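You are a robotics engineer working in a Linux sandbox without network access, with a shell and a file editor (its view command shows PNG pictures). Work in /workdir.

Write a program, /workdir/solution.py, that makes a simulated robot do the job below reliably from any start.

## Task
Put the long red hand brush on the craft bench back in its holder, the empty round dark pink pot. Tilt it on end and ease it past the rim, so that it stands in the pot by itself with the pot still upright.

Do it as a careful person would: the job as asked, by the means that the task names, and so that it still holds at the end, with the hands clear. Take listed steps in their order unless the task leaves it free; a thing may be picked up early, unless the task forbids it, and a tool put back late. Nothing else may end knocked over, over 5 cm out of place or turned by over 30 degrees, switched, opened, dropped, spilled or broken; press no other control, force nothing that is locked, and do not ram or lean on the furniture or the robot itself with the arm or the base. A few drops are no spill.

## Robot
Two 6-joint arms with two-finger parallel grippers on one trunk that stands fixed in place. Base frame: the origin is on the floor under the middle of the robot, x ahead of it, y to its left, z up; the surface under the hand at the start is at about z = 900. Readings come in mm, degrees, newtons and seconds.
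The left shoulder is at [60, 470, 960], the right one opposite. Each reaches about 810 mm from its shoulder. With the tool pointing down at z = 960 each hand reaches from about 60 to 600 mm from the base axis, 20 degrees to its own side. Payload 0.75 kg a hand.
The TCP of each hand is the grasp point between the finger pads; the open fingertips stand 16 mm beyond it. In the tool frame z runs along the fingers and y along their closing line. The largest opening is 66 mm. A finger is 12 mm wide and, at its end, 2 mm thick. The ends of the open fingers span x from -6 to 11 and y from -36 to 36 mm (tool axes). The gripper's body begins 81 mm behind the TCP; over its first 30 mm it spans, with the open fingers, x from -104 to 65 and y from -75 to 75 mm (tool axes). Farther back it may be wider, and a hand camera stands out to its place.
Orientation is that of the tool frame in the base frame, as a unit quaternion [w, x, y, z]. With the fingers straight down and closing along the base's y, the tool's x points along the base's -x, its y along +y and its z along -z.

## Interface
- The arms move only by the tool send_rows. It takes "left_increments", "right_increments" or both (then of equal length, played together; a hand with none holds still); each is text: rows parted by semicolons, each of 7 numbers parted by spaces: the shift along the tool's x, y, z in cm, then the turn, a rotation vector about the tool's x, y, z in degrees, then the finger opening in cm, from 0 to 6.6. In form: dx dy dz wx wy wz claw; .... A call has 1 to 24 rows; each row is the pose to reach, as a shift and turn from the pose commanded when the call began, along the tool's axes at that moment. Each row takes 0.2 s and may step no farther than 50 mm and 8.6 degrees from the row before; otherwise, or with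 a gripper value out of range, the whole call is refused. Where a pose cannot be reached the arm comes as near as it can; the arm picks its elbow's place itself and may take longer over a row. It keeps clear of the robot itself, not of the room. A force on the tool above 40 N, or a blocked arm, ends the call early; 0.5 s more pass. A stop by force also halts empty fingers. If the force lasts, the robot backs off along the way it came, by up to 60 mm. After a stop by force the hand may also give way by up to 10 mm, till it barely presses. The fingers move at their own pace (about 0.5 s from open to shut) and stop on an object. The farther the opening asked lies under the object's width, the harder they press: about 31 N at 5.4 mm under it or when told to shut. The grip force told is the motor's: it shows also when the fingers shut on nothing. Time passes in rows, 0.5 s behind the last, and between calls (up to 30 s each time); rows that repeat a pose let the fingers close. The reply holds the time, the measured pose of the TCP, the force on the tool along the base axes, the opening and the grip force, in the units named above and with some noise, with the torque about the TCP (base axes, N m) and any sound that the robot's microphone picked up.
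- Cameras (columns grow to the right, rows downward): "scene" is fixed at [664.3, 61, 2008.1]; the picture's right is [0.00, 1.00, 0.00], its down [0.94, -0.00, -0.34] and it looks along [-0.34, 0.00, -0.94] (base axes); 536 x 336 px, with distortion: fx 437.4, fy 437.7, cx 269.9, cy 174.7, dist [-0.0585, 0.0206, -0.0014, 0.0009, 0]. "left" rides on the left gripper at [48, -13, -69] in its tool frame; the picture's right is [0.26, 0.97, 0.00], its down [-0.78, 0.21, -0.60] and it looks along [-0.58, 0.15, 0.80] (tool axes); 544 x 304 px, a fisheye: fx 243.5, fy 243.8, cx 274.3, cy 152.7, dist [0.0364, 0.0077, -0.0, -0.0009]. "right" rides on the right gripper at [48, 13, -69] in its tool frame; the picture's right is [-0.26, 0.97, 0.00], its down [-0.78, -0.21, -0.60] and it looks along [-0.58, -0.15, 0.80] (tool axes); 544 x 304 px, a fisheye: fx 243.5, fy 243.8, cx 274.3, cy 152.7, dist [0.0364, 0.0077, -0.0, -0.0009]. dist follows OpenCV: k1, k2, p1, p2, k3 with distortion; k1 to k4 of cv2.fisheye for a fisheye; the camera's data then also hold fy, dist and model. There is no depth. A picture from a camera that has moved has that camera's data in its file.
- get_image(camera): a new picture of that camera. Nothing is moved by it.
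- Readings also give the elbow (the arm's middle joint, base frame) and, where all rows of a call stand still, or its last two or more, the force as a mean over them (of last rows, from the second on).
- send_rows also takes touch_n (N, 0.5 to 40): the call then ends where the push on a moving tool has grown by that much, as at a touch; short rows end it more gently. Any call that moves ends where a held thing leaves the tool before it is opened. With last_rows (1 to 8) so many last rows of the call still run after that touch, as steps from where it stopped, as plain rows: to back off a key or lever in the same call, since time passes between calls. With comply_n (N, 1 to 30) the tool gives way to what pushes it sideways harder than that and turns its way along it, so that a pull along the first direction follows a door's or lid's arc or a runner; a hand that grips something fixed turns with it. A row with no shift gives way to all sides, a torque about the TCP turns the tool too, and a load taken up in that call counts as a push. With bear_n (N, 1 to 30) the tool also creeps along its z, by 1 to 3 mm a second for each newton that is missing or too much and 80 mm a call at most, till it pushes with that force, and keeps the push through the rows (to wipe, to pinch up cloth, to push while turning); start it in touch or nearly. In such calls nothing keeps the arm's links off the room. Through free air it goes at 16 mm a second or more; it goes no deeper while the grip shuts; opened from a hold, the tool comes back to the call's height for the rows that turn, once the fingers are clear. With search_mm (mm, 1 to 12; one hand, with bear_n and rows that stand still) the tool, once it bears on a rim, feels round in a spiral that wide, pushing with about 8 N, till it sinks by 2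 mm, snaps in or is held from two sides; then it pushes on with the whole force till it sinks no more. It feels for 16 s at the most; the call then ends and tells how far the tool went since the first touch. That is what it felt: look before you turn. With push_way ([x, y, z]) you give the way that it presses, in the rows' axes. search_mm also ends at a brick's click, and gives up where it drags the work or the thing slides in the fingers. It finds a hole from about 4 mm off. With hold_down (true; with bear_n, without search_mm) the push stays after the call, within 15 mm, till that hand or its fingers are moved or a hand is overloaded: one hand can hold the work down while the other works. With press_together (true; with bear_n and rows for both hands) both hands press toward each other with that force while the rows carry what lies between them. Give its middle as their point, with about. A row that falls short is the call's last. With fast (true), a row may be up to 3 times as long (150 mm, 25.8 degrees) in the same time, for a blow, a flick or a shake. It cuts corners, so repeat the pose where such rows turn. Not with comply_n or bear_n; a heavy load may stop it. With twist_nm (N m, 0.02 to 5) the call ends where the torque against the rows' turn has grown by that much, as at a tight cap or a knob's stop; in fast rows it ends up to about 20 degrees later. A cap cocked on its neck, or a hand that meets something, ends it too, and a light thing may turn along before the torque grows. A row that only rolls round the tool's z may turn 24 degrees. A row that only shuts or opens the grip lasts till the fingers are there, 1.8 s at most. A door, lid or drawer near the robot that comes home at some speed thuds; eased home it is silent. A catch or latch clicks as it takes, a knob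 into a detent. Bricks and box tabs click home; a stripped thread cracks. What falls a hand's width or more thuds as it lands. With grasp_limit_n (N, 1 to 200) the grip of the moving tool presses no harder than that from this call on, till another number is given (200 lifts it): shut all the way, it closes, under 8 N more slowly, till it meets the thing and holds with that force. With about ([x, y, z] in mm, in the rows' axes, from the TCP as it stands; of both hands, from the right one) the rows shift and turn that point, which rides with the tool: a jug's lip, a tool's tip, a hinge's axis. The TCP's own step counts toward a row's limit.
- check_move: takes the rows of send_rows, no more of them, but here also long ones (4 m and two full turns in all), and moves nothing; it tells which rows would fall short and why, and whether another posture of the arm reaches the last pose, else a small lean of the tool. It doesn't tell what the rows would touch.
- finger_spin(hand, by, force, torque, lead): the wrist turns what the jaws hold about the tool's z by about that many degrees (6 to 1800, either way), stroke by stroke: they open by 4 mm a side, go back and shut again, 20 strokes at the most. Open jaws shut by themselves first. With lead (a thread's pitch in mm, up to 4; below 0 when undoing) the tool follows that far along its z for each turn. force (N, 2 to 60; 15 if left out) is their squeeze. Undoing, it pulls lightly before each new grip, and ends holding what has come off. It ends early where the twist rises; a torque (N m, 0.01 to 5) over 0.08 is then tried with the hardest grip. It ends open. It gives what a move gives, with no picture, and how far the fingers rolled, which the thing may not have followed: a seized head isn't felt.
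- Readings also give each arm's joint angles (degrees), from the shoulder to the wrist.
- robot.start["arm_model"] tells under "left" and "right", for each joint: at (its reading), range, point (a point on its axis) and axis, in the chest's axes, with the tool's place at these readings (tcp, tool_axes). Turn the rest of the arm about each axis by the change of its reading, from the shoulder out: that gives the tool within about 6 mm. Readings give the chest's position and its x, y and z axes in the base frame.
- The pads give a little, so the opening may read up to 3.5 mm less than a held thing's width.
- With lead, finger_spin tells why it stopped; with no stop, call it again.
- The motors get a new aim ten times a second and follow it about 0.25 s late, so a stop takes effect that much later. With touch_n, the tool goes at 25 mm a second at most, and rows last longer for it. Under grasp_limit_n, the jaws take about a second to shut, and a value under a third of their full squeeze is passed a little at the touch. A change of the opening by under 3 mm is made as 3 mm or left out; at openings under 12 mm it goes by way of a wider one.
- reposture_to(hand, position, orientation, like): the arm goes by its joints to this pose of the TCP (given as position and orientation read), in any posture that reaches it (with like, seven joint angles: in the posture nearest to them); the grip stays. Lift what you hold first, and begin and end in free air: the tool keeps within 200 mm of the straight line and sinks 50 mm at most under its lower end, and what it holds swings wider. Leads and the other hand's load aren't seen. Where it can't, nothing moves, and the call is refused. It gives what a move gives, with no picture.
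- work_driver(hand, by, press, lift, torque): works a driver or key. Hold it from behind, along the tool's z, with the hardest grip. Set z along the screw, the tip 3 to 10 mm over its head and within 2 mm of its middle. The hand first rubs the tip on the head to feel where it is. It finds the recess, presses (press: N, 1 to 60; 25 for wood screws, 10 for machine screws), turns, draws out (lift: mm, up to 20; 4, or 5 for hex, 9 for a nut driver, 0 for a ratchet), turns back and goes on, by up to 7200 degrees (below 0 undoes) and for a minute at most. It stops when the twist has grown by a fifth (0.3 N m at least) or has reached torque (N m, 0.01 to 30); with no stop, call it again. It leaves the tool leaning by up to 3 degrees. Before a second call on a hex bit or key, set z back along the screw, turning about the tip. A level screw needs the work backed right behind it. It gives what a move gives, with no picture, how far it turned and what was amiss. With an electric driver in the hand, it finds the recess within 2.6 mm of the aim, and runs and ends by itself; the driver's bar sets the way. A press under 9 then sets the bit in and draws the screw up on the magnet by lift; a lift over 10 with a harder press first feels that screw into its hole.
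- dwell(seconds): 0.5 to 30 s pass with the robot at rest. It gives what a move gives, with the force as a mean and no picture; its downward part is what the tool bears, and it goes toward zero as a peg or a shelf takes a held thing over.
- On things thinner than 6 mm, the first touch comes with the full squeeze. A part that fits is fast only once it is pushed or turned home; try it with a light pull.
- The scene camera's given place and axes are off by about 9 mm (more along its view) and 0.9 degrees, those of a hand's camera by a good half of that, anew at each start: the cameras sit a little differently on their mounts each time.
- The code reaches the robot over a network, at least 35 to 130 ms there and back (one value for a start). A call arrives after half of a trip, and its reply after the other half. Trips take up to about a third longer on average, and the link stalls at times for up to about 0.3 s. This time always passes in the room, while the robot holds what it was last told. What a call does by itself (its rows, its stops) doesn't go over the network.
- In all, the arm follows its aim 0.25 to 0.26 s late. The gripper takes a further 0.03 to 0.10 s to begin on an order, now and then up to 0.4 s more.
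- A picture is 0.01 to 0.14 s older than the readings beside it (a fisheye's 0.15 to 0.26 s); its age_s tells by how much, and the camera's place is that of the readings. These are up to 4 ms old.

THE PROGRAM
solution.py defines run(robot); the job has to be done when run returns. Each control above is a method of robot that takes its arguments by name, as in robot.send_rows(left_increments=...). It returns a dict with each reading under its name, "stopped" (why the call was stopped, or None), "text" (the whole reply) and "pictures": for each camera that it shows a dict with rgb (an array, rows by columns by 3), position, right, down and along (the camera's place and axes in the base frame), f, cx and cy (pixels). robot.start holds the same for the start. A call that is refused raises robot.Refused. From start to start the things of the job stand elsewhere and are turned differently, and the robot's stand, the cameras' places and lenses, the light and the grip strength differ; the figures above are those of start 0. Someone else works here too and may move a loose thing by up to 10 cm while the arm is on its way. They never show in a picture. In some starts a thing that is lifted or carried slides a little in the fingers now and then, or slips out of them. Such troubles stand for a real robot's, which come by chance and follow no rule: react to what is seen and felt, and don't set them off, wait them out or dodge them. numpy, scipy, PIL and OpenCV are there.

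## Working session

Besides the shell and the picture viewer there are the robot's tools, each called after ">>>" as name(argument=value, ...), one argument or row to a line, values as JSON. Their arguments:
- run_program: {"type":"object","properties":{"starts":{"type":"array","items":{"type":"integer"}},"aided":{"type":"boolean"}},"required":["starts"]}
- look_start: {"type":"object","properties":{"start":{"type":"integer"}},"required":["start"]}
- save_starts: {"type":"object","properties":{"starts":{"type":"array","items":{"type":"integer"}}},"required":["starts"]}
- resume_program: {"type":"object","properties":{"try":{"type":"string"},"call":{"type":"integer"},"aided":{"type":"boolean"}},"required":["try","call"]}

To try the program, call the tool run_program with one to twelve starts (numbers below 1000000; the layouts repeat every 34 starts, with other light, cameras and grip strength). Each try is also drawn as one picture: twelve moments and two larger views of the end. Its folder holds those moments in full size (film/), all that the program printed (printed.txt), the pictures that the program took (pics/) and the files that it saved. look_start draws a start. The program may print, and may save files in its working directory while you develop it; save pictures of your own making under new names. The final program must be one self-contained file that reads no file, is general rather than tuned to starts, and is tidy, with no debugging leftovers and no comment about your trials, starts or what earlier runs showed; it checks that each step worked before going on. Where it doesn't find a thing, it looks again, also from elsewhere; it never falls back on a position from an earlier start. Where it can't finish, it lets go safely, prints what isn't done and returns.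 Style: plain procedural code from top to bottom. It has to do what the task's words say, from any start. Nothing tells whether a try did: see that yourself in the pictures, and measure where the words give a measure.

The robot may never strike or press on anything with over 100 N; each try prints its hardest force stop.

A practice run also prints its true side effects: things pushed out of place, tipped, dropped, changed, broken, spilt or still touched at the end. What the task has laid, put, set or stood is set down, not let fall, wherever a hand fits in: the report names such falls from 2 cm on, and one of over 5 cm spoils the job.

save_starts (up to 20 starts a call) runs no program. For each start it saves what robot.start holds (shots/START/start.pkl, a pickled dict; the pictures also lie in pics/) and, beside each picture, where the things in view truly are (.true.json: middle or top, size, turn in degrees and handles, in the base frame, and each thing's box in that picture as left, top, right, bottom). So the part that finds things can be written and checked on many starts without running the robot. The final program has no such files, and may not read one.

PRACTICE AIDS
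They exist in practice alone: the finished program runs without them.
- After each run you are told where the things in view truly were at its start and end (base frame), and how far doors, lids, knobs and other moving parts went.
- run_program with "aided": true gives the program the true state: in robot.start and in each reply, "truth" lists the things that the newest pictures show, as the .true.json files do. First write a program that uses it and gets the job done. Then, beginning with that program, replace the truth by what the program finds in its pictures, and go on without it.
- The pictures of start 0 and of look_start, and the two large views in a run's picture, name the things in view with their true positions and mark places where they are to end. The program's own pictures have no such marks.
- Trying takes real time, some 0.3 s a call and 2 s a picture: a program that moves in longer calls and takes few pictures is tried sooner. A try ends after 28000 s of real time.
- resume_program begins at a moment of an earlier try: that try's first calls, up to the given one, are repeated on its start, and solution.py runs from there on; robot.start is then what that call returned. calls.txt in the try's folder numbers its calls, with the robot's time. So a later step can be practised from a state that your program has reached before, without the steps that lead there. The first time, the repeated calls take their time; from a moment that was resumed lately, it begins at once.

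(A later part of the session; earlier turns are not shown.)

>>> run_program(
  starts=[40822,44223,47624,51025,54426,57827,61228,64629,68030,71431,74832],
)

```text
start 40822: the program ran to its end; ended at 138 s after 86 calls; force stops 0; side effects: none; picture: runs/024_start40822/film.png
truly, at the start (base frame, mm): hand brush middle [441.0, -272.0, 939.0], turned -165.0 degrees; pen pot middle [450.0, 100.0, 955.0], turned -180.0 degrees; paint dauber middle [430.0, 300.0, 955.0], turned 180.0 degrees
truly, at the end (base frame, mm): hand brush middle [443.0, 99.0, 1046.0], turned -146.0 degrees; pen pot middle [450.0, 100.0, 955.0], turned 180.0 degrees; paint dauber middle [430.0, 300.0, 955.0], turned 180.0 degrees; blunt yellow pencil middle [643.0, 12.0, 903.0], turned -90.0 degrees; blunt green pencil middle [643.0, -18.0, 903.0], turned -90.0 degrees; wedding card middle [635.0, 380.0, 900.0], turned -89.0 degrees
truly, parts that move: stamp drawer slides from 0 (shut) to 396 (open) mm: 0 at the start, 0 to 0 on the way, 0 at the end; embossing mill bed slides from 0 (shut) to 220 (open) mm: 0 at the start, 0 to 0 on the way, 0 at the end; embossing mill crank turns from 0 (shut) to 720 (open) degrees: 0 at the start, 0 to 0 on the way, 0 at the end
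Done: the brush stands in the pot.

start 44223: the program ran to its end; ended at 126 s after 82 calls; force stops 0; side effects: none; picture: runs/024_start44223/film.png
truly, at the start (base frame, mm): hand brush middle [494.0, -166.0, 939.0], turned 83.0 degrees; pen pot middle [450.0, 50.0, 955.0], turned 180.0 degrees; paint dauber middle [430.0, 250.0, 955.0], turned 180.0 degrees
truly, at the end (base frame, mm): hand brush middle [445.0, 41.0, 1046.0], turned -166.0 degrees; pen pot middle [450.0, 49.0, 955.0], turned -180.0 degrees; paint dauber middle [430.0, 250.0, 955.0], turned 180.0 degrees; blunt yellow pencil middle [642.0, -38.0, 903.0], turned -90.0 degrees; blunt green pencil middle [642.0, -68.0, 903.0], turned -90.0 degrees
truly, parts that move: stamp drawer slides from 0 (shut) to 396 (open) mm: 0 at the start, 0 to 0 on the way, 0 at the end; embossing mill bed slides from 0 (shut) to 220 (open) mm: 0 at the start, 0 to 0 on the way, 0 at the end; shavings tray slides from 0 (shut) to 70 (open) mm: 0 at the start, 0 to 0 on the way, 0 at the end; embossing mill crank turns from 0 (shut) to 720 (open) degrees: 0 at the start, 0 to 0 on the way, 0 at the end; sharpener crank turns from 0 (shut) to 360 (open) degrees: 0 at the start, 0 to 0 on the way, 0 at the end
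Done: the brush stands in the pot.

start 47624: the program ran to its end; ended at 167 s after 119 calls; force stops 0; side effects: none; picture: runs/024_start47624/film.png
truly, at the start (base frame, mm): hand brush middle [404.0, -182.0, 939.0], turned 156.0 degrees; pen pot middle [400.0, 100.0, 955.0], turned 180.0 degrees; paint dauber middle [380.0, 300.0, 955.0], turned 180.0 degrees; wedding card middle [585.0, 380.0, 900.0], turned -89.0 degrees; lecture notes middle [610.0, 575.0, 903.0], turned -90.0 degrees
truly, at the end (base frame, mm): hand brush middle [393.0, 96.0, 1046.0], turned -139.0 degrees; pen pot middle [400.0, 100.0, 955.0], turned -180.0 degrees; paint dauber middle [380.0, 300.0, 955.0], turned 180.0 degrees; wedding card middle [585.0, 380.0, 900.0], turned -89.0 degrees; blunt yellow pencil middle [593.0, 12.0, 903.0], turned -90.0 degrees; blunt green pencil middle [592.0, -18.0, 903.0], turned -90.0 degrees; lecture notes middle [610.0, 575.0, 903.0], turned -90.0 degrees
truly, parts that move: stamp drawer slides from 0 (shut) to 396 (open) mm: 0 at the start, 0 to 0 on the way, 0 at the end; shavings tray slides from 0 (shut) to 70 (open) mm: 0 at the start, 0 to 0 on the way, 0 at the end; embossing mill bed slides from 0 (shut) to 220 (open) mm: 0 at the start, 0 to 0 on the way, 0 at the end; embossing mill crank turns from 0 (shut) to 720 (open) degrees: 0 at the start, 0 to 0 on the way, 0 at the end
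Done: the brush stands in the pot.

start 51025: the program ran to its end; ended at 131 s after 89 calls; force stops 0; side effects: none; picture: runs/024_start51025/film.png
truly, at the start (base frame, mm): hand brush middle [412.0, -179.0, 939.0], turned 14.0 degrees; pen pot middle [450.0, 50.0, 955.0], turned 180.0 degrees; paint dauber middle [430.0, 250.0, 955.0], turned 180.0 degrees
truly, at the end (base frame, mm): hand brush middle [442.0, 49.0, 1046.0], turned -145.0 degrees; pen pot middle [450.0, 50.0, 955.0], turned -180.0 degrees; paint dauber middle [430.0, 250.0, 955.0], turned 180.0 degrees; blunt yellow pencil middle [642.0, -38.0, 903.0], turned -90.0 degrees; blunt green pencil middle [642.0, -68.0, 903.0], turned -90.0 degrees
truly, parts that move: stamp drawer slides from 0 (shut) to 396 (open) mm: 0 at the start, 0 to 0 on the way, 0 at the end; embossing mill bed slides from 0 (shut) to 220 (open) mm: 0 at the start, 0 to 0 on the way, 0 at the end; embossing mill crank turns from 0 (shut) to 720 (open) degrees: 0 at the start, 0 to 0 on the way, 0 at the end
Done: the brush stands in the pot.

start 54426: the program ran to its end; ended at 134 s after 89 calls; force stops 0; side effects: none; picture: runs/024_start54426/film.png
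truly, at the start (base frame, mm): hand brush middle [421.0, -75.0, 939.0], turned 114.0 degrees; pen pot middle [450.0, 150.0, 955.0], turned -180.0 degrees; paint dauber middle [430.0, 350.0, 955.0], turned 180.0 degrees; box of staples middle [455.0, -660.0, 831.0], turned -89.0 degrees; wedding card middle [635.0, 430.0, 900.0], turned -89.0 degrees; box of staples middle [455.0, -660.0, 789.0], turned -91.0 degrees; parcel label middle [650.0, -380.0, 900.0], turned -90.0 degrees
truly, at the end (base frame, mm): hand brush middle [442.0, 147.0, 1046.0], turned -141.0 degrees; pen pot middle [450.0, 150.0, 955.0], turned -180.0 degrees; paint dauber middle [430.0, 350.0, 955.0], turned 180.0 degrees; blunt yellow pencil middle [643.0, 62.0, 903.0], turned -90.0 degrees; blunt green pencil middle [643.0, 32.0, 903.0], turned -90.0 degrees; wedding card middle [635.0, 430.0, 900.0], turned -89.0 degrees
truly, parts that move: stamp drawer slides from 0 (shut) to 396 (open) mm: 0 at the start, 0 to 0 on the way, 0 at the end; embossing mill bed slides from 0 (shut) to 220 (open) mm: 0 at the start, 0 to 0 on the way, 0 at the end; embossing mill crank turns from 0 (shut) to 720 (open) degrees: 0 at the start, 0 to 0 on the way, 0 at the end
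Done: the brush stands in the pot.

start 57827: the program ran to its end; ended at 130 s after 88 calls; force stops 0; side effects: none; picture: runs/024_start57827/film.png
truly, at the start (base frame, mm): hand brush middle [392.0, -156.0, 939.0], turned 91.0 degrees; pen pot middle [450.0, 100.0, 955.0], turned 180.0 degrees; paint dauber middle [430.0, 300.0, 955.0], turned 180.0 degrees
truly, at the end (base frame, mm): hand brush middle [445.0, 97.0, 1046.0], turned -148.0 degrees; pen pot middle [450.0, 100.0, 955.0], turned -180.0 degrees; paint dauber middle [430.0, 300.0, 955.0], turned 180.0 degrees; blunt yellow pencil middle [643.0, 12.0, 903.0], turned -90.0 degrees; blunt green pencil middle [642.0, -18.0, 903.0], turned -90.0 degrees; wedding card middle [635.0, 380.0, 900.0], turned -89.0 degrees
truly, parts that move: stamp drawer slides from 0 (shut) to 396 (open) mm: 0 at the start, 0 to 0 on the way, 0 at the end; embossing mill bed slides from 0 (shut) to 220 (open) mm: 0 at the start, 0 to 0 on the way, 0 at the end; embossing mill crank turns from 0 (shut) to 720 (open) degrees: 0 at the start, 0 to 0 on the way, 0 at the end
Done: the brush stands in the pot.

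start 61228: the program ran to its end; ended at 138 s after 92 calls; force stops 0; side effects: none; picture: runs/024_start61228/film.png
truly, at the start (base frame, mm): hand brush middle [404.0, -167.0, 939.0], turned -99.0 degrees; pen pot middle [450.0, 50.0, 955.0], turned 180.0 degrees; paint dauber middle [430.0, 250.0, 955.0], turned 180.0 degrees
truly, at the end (base frame, mm): hand brush middle [445.0, 45.0, 1046.0], turned -165.0 degrees; pen pot middle [450.0, 50.0, 955.0], turned -180.0 degrees; paint dauber middle [430.0, 250.0, 955.0], turned 180.0 degrees; blunt yellow pencil middle [642.0, -38.0, 903.0], turned -90.0 degrees; blunt green pencil middle [642.0, -68.0, 903.0], turned -90.0 degrees
truly, parts that move: embossing mill bed slides from 0 (shut) to 220 (open) mm: 0 at the start, 0 to 0 on the way, 0 at the end; stamp drawer slides from 0 (shut) to 396 (open) mm: 0 at the start, 0 to 0 on the way, 0 at the end; embossing mill crank turns from 0 (shut) to 720 (open) degrees: 0 at the start, 0 to 0 on the way, 0 at the end
Done: the brush stands in the pot.

start 64629: the program ran to its end; ended at 143 s after 94 calls; force stops 0; side effects: none; picture: runs/024_start64629/film.png
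truly, at the start (base frame, mm): hand brush middle [495.0, -238.0, 939.0], turned 115.0 degrees; pen pot middle [450.0, 50.0, 955.0], turned -180.0 degrees; paint dauber middle [430.0, 250.0, 955.0], turned 180.0 degrees
truly, at the end (base frame, mm): hand brush middle [442.0, 49.0, 1046.0], turned -141.0 degrees; pen pot middle [450.0, 50.0, 955.0], turned -180.0 degrees; paint dauber middle [430.0, 250.0, 955.0], turned 180.0 degrees; blunt yellow pencil middle [643.0, -38.0, 903.0], turned -90.0 degrees; blunt green pencil middle [643.0, -68.0, 903.0], turned -90.0 degrees
truly, parts that move: stamp drawer slides from 0 (shut) to 396 (open) mm: 0 at the start, 0 to 0 on the way, 0 at the end; shavings tray slides from 0 (shut) to 70 (open) mm: 0 at the start, 0 to 0 on the way, 0 at the end; embossing mill crank turns from 0 (shut) to 720 (open) degrees: 0 at the start, 0 to 0 on the way, 0 at the end; embossing mill bed slides from 0 (shut) to 220 (open) mm: 0 at the start, 0 to 0 on the way, 0 at the end; sharpener crank turns from 0 (shut) to 360 (open) degrees: 0 at the start, 0 to 0 on the way, 0 at the end
Done: the brush stands in the pot.

start 68030: the program ran to its end; ended at 171 s after 118 calls; force stops 0; side effects: none; picture: runs/024_start68030/film.png
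truly, at the start (base frame, mm): hand brush middle [464.0, -224.0, 939.0], turned 154.0 degrees; pen pot middle [450.0, 100.0, 955.0], turned 180.0 degrees; paint dauber middle [430.0, 300.0, 955.0], turned 180.0 degrees
truly, at the end (base frame, mm): hand brush middle [444.0, 92.0, 1046.0], turned -157.0 degrees; pen pot middle [450.0, 100.0, 955.0], turned -180.0 degrees; paint dauber middle [430.0, 300.0, 955.0], turned 180.0 degrees; blunt yellow pencil middle [643.0, 12.0, 903.0], turned -90.0 degrees; blunt green pencil middle [642.0, -18.0, 903.0], turned -90.0 degrees; wedding card middle [635.0, 380.0, 900.0], turned -89.0 degrees
truly, parts that move: stamp drawer slides from 0 (shut) to 396 (open) mm: 0 at the start, 0 to 0 on the way, 0 at the end; shavings tray slides from 0 (shut) to 70 (open) mm: 0 at the start, 0 to 0 on the way, 0 at the end; sharpener crank turns from 0 (shut) to 360 (open) degrees: 0 at the start, 0 to 0 on the way, 0 at the end; embossing mill bed slides from 0 (shut) to 220 (open) mm: 0 at the start, 0 to 0 on the way, 0 at the end; embossing mill crank turns from 0 (shut) to 720 (open) degrees: 0 at the start, 0 to 0 on the way, 0 at the end
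Done: the brush stands in the pot.

start 71431: the program ran to its end; ended at 124 s after 86 calls; force stops 0; side effects: none; picture: runs/024_start71431/film.png
truly, at the start (base frame, mm): hand brush middle [479.0, -192.0, 939.0], turned -21.0 degrees; pen pot middle [500.0, 100.0, 955.0], turned 180.0 degrees; paint dauber middle [480.0, 300.0, 955.0], turned 180.0 degrees
truly, at the end (base frame, mm): hand brush middle [493.0, 94.0, 1046.0], turned -151.0 degrees; pen pot middle [500.0, 100.0, 955.0], turned -180.0 degrees; paint dauber middle [480.0, 300.0, 955.0], turned 180.0 degrees; blunt yellow pencil middle [693.0, 12.0, 903.0], turned -90.0 degrees; blunt green pencil middle [692.0, -18.0, 903.0], turned -90.0 degrees
truly, parts that move: stamp drawer slides from 0 (shut) to 396 (open) mm: 0 at the start, 0 to 0 on the way, 0 at the end; shavings tray slides from 0 (shut) to 70 (open) mm: 0 at the start, 0 to 0 on the way, 0 at the end; embossing mill bed slides from 0 (shut) to 220 (open) mm: 0 at the start, 0 to 0 on the way, 0 at the end; embossing mill crank turns from 0 (shut) to 720 (open) degrees: 0 at the start, 0 to 0 on the way, 0 at the end
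Done: the brush stands in the pot.

start 74832: the program ran to its end; ended at 130 s after 78 calls; force stops 0; side effects: none; picture: runs/024_start74832/film.png
truly, at the start (base frame, mm): hand brush middle [390.0, -316.0, 939.0], turned 43.0 degrees; pen pot middle [450.0, 100.0, 955.0], turned -180.0 degrees; paint dauber middle [430.0, 300.0, 955.0], turned 180.0 degrees
truly, at the end (base frame, mm): hand brush middle [443.0, 94.0, 1046.0], turned -146.0 degrees; pen pot middle [450.0, 100.0, 955.0], turned -180.0 degrees; paint dauber middle [430.0, 300.0, 955.0], turned 180.0 degrees; blunt yellow pencil middle [643.0, 12.0, 903.0], turned -90.0 degrees; blunt green pencil middle [643.0, -18.0, 903.0], turned -90.0 degrees; wedding card middle [635.0, 380.0, 900.0], turned -89.0 degrees
truly, parts that move: stamp drawer slides from 0 (shut) to 396 (open) mm: 0 at the start, 0 to 0 on the way, 0 at the end; embossing mill bed slides from 0 (shut) to 220 (open) mm: 0 at the start, 0 to 0 on the way, 0 at the end; embossing mill crank turns from 0 (shut) to 720 (open) degrees: 0 at the start, 0 to 0 on the way, 0 at the end
Done: the brush stands in the pot.
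```

```bash
cd /workdir && cmp solution.py dev/main_v4.py && echo same && python3 -m py_compile solution.py && wc -l solution.py && grep -nE "open\(|truth|pickle|imwrite|np\.save|np\.load" solution.py; ls runs | tail -5
```

```text
same
795 solution.py
024_start61228
024_start64629
024_start68030
024_start71431
024_start74832
```

View /workdir/runs/024_start74832/film.png

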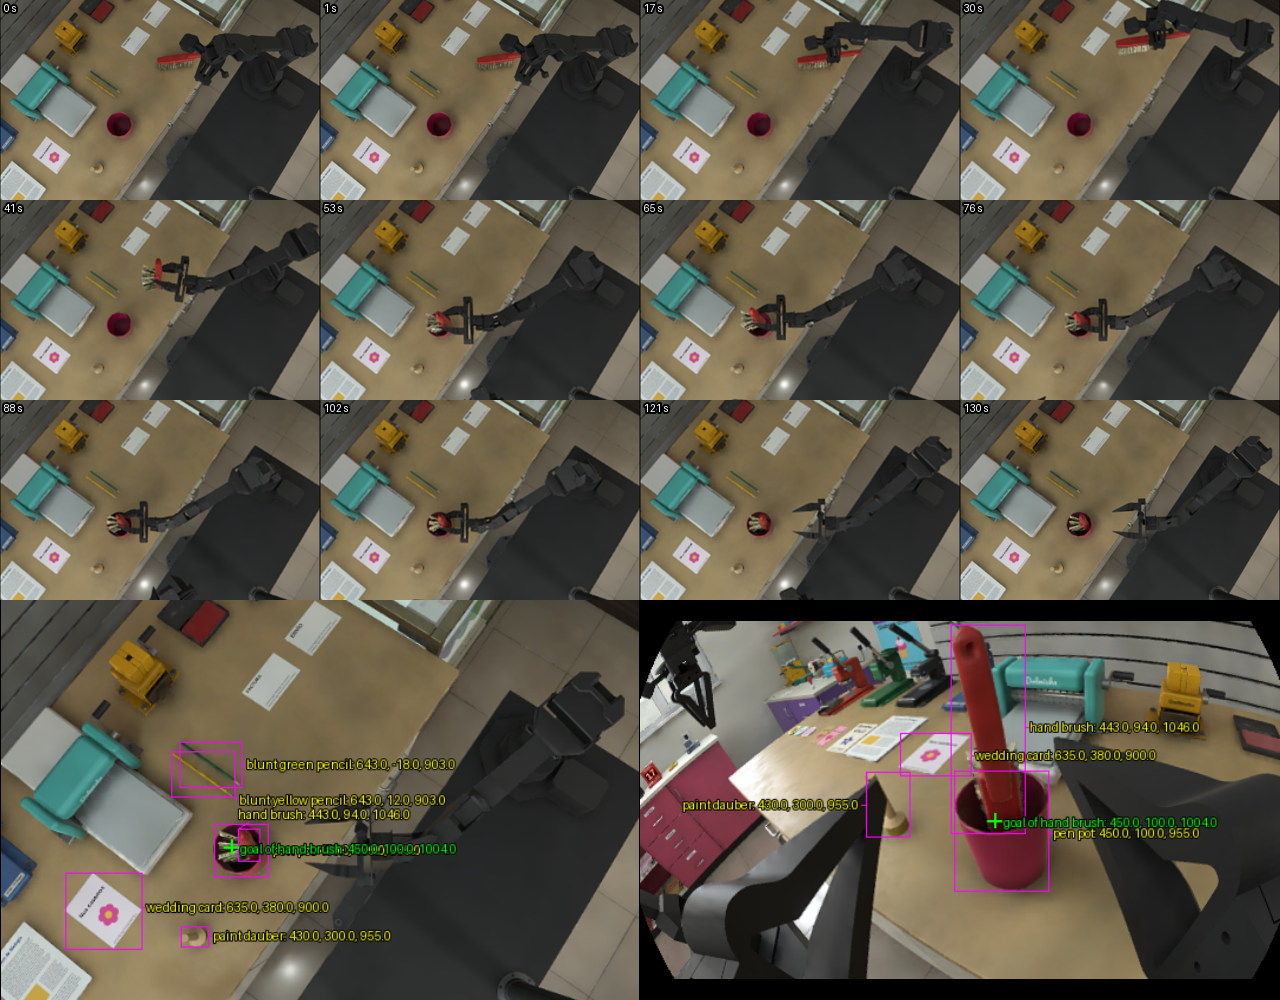

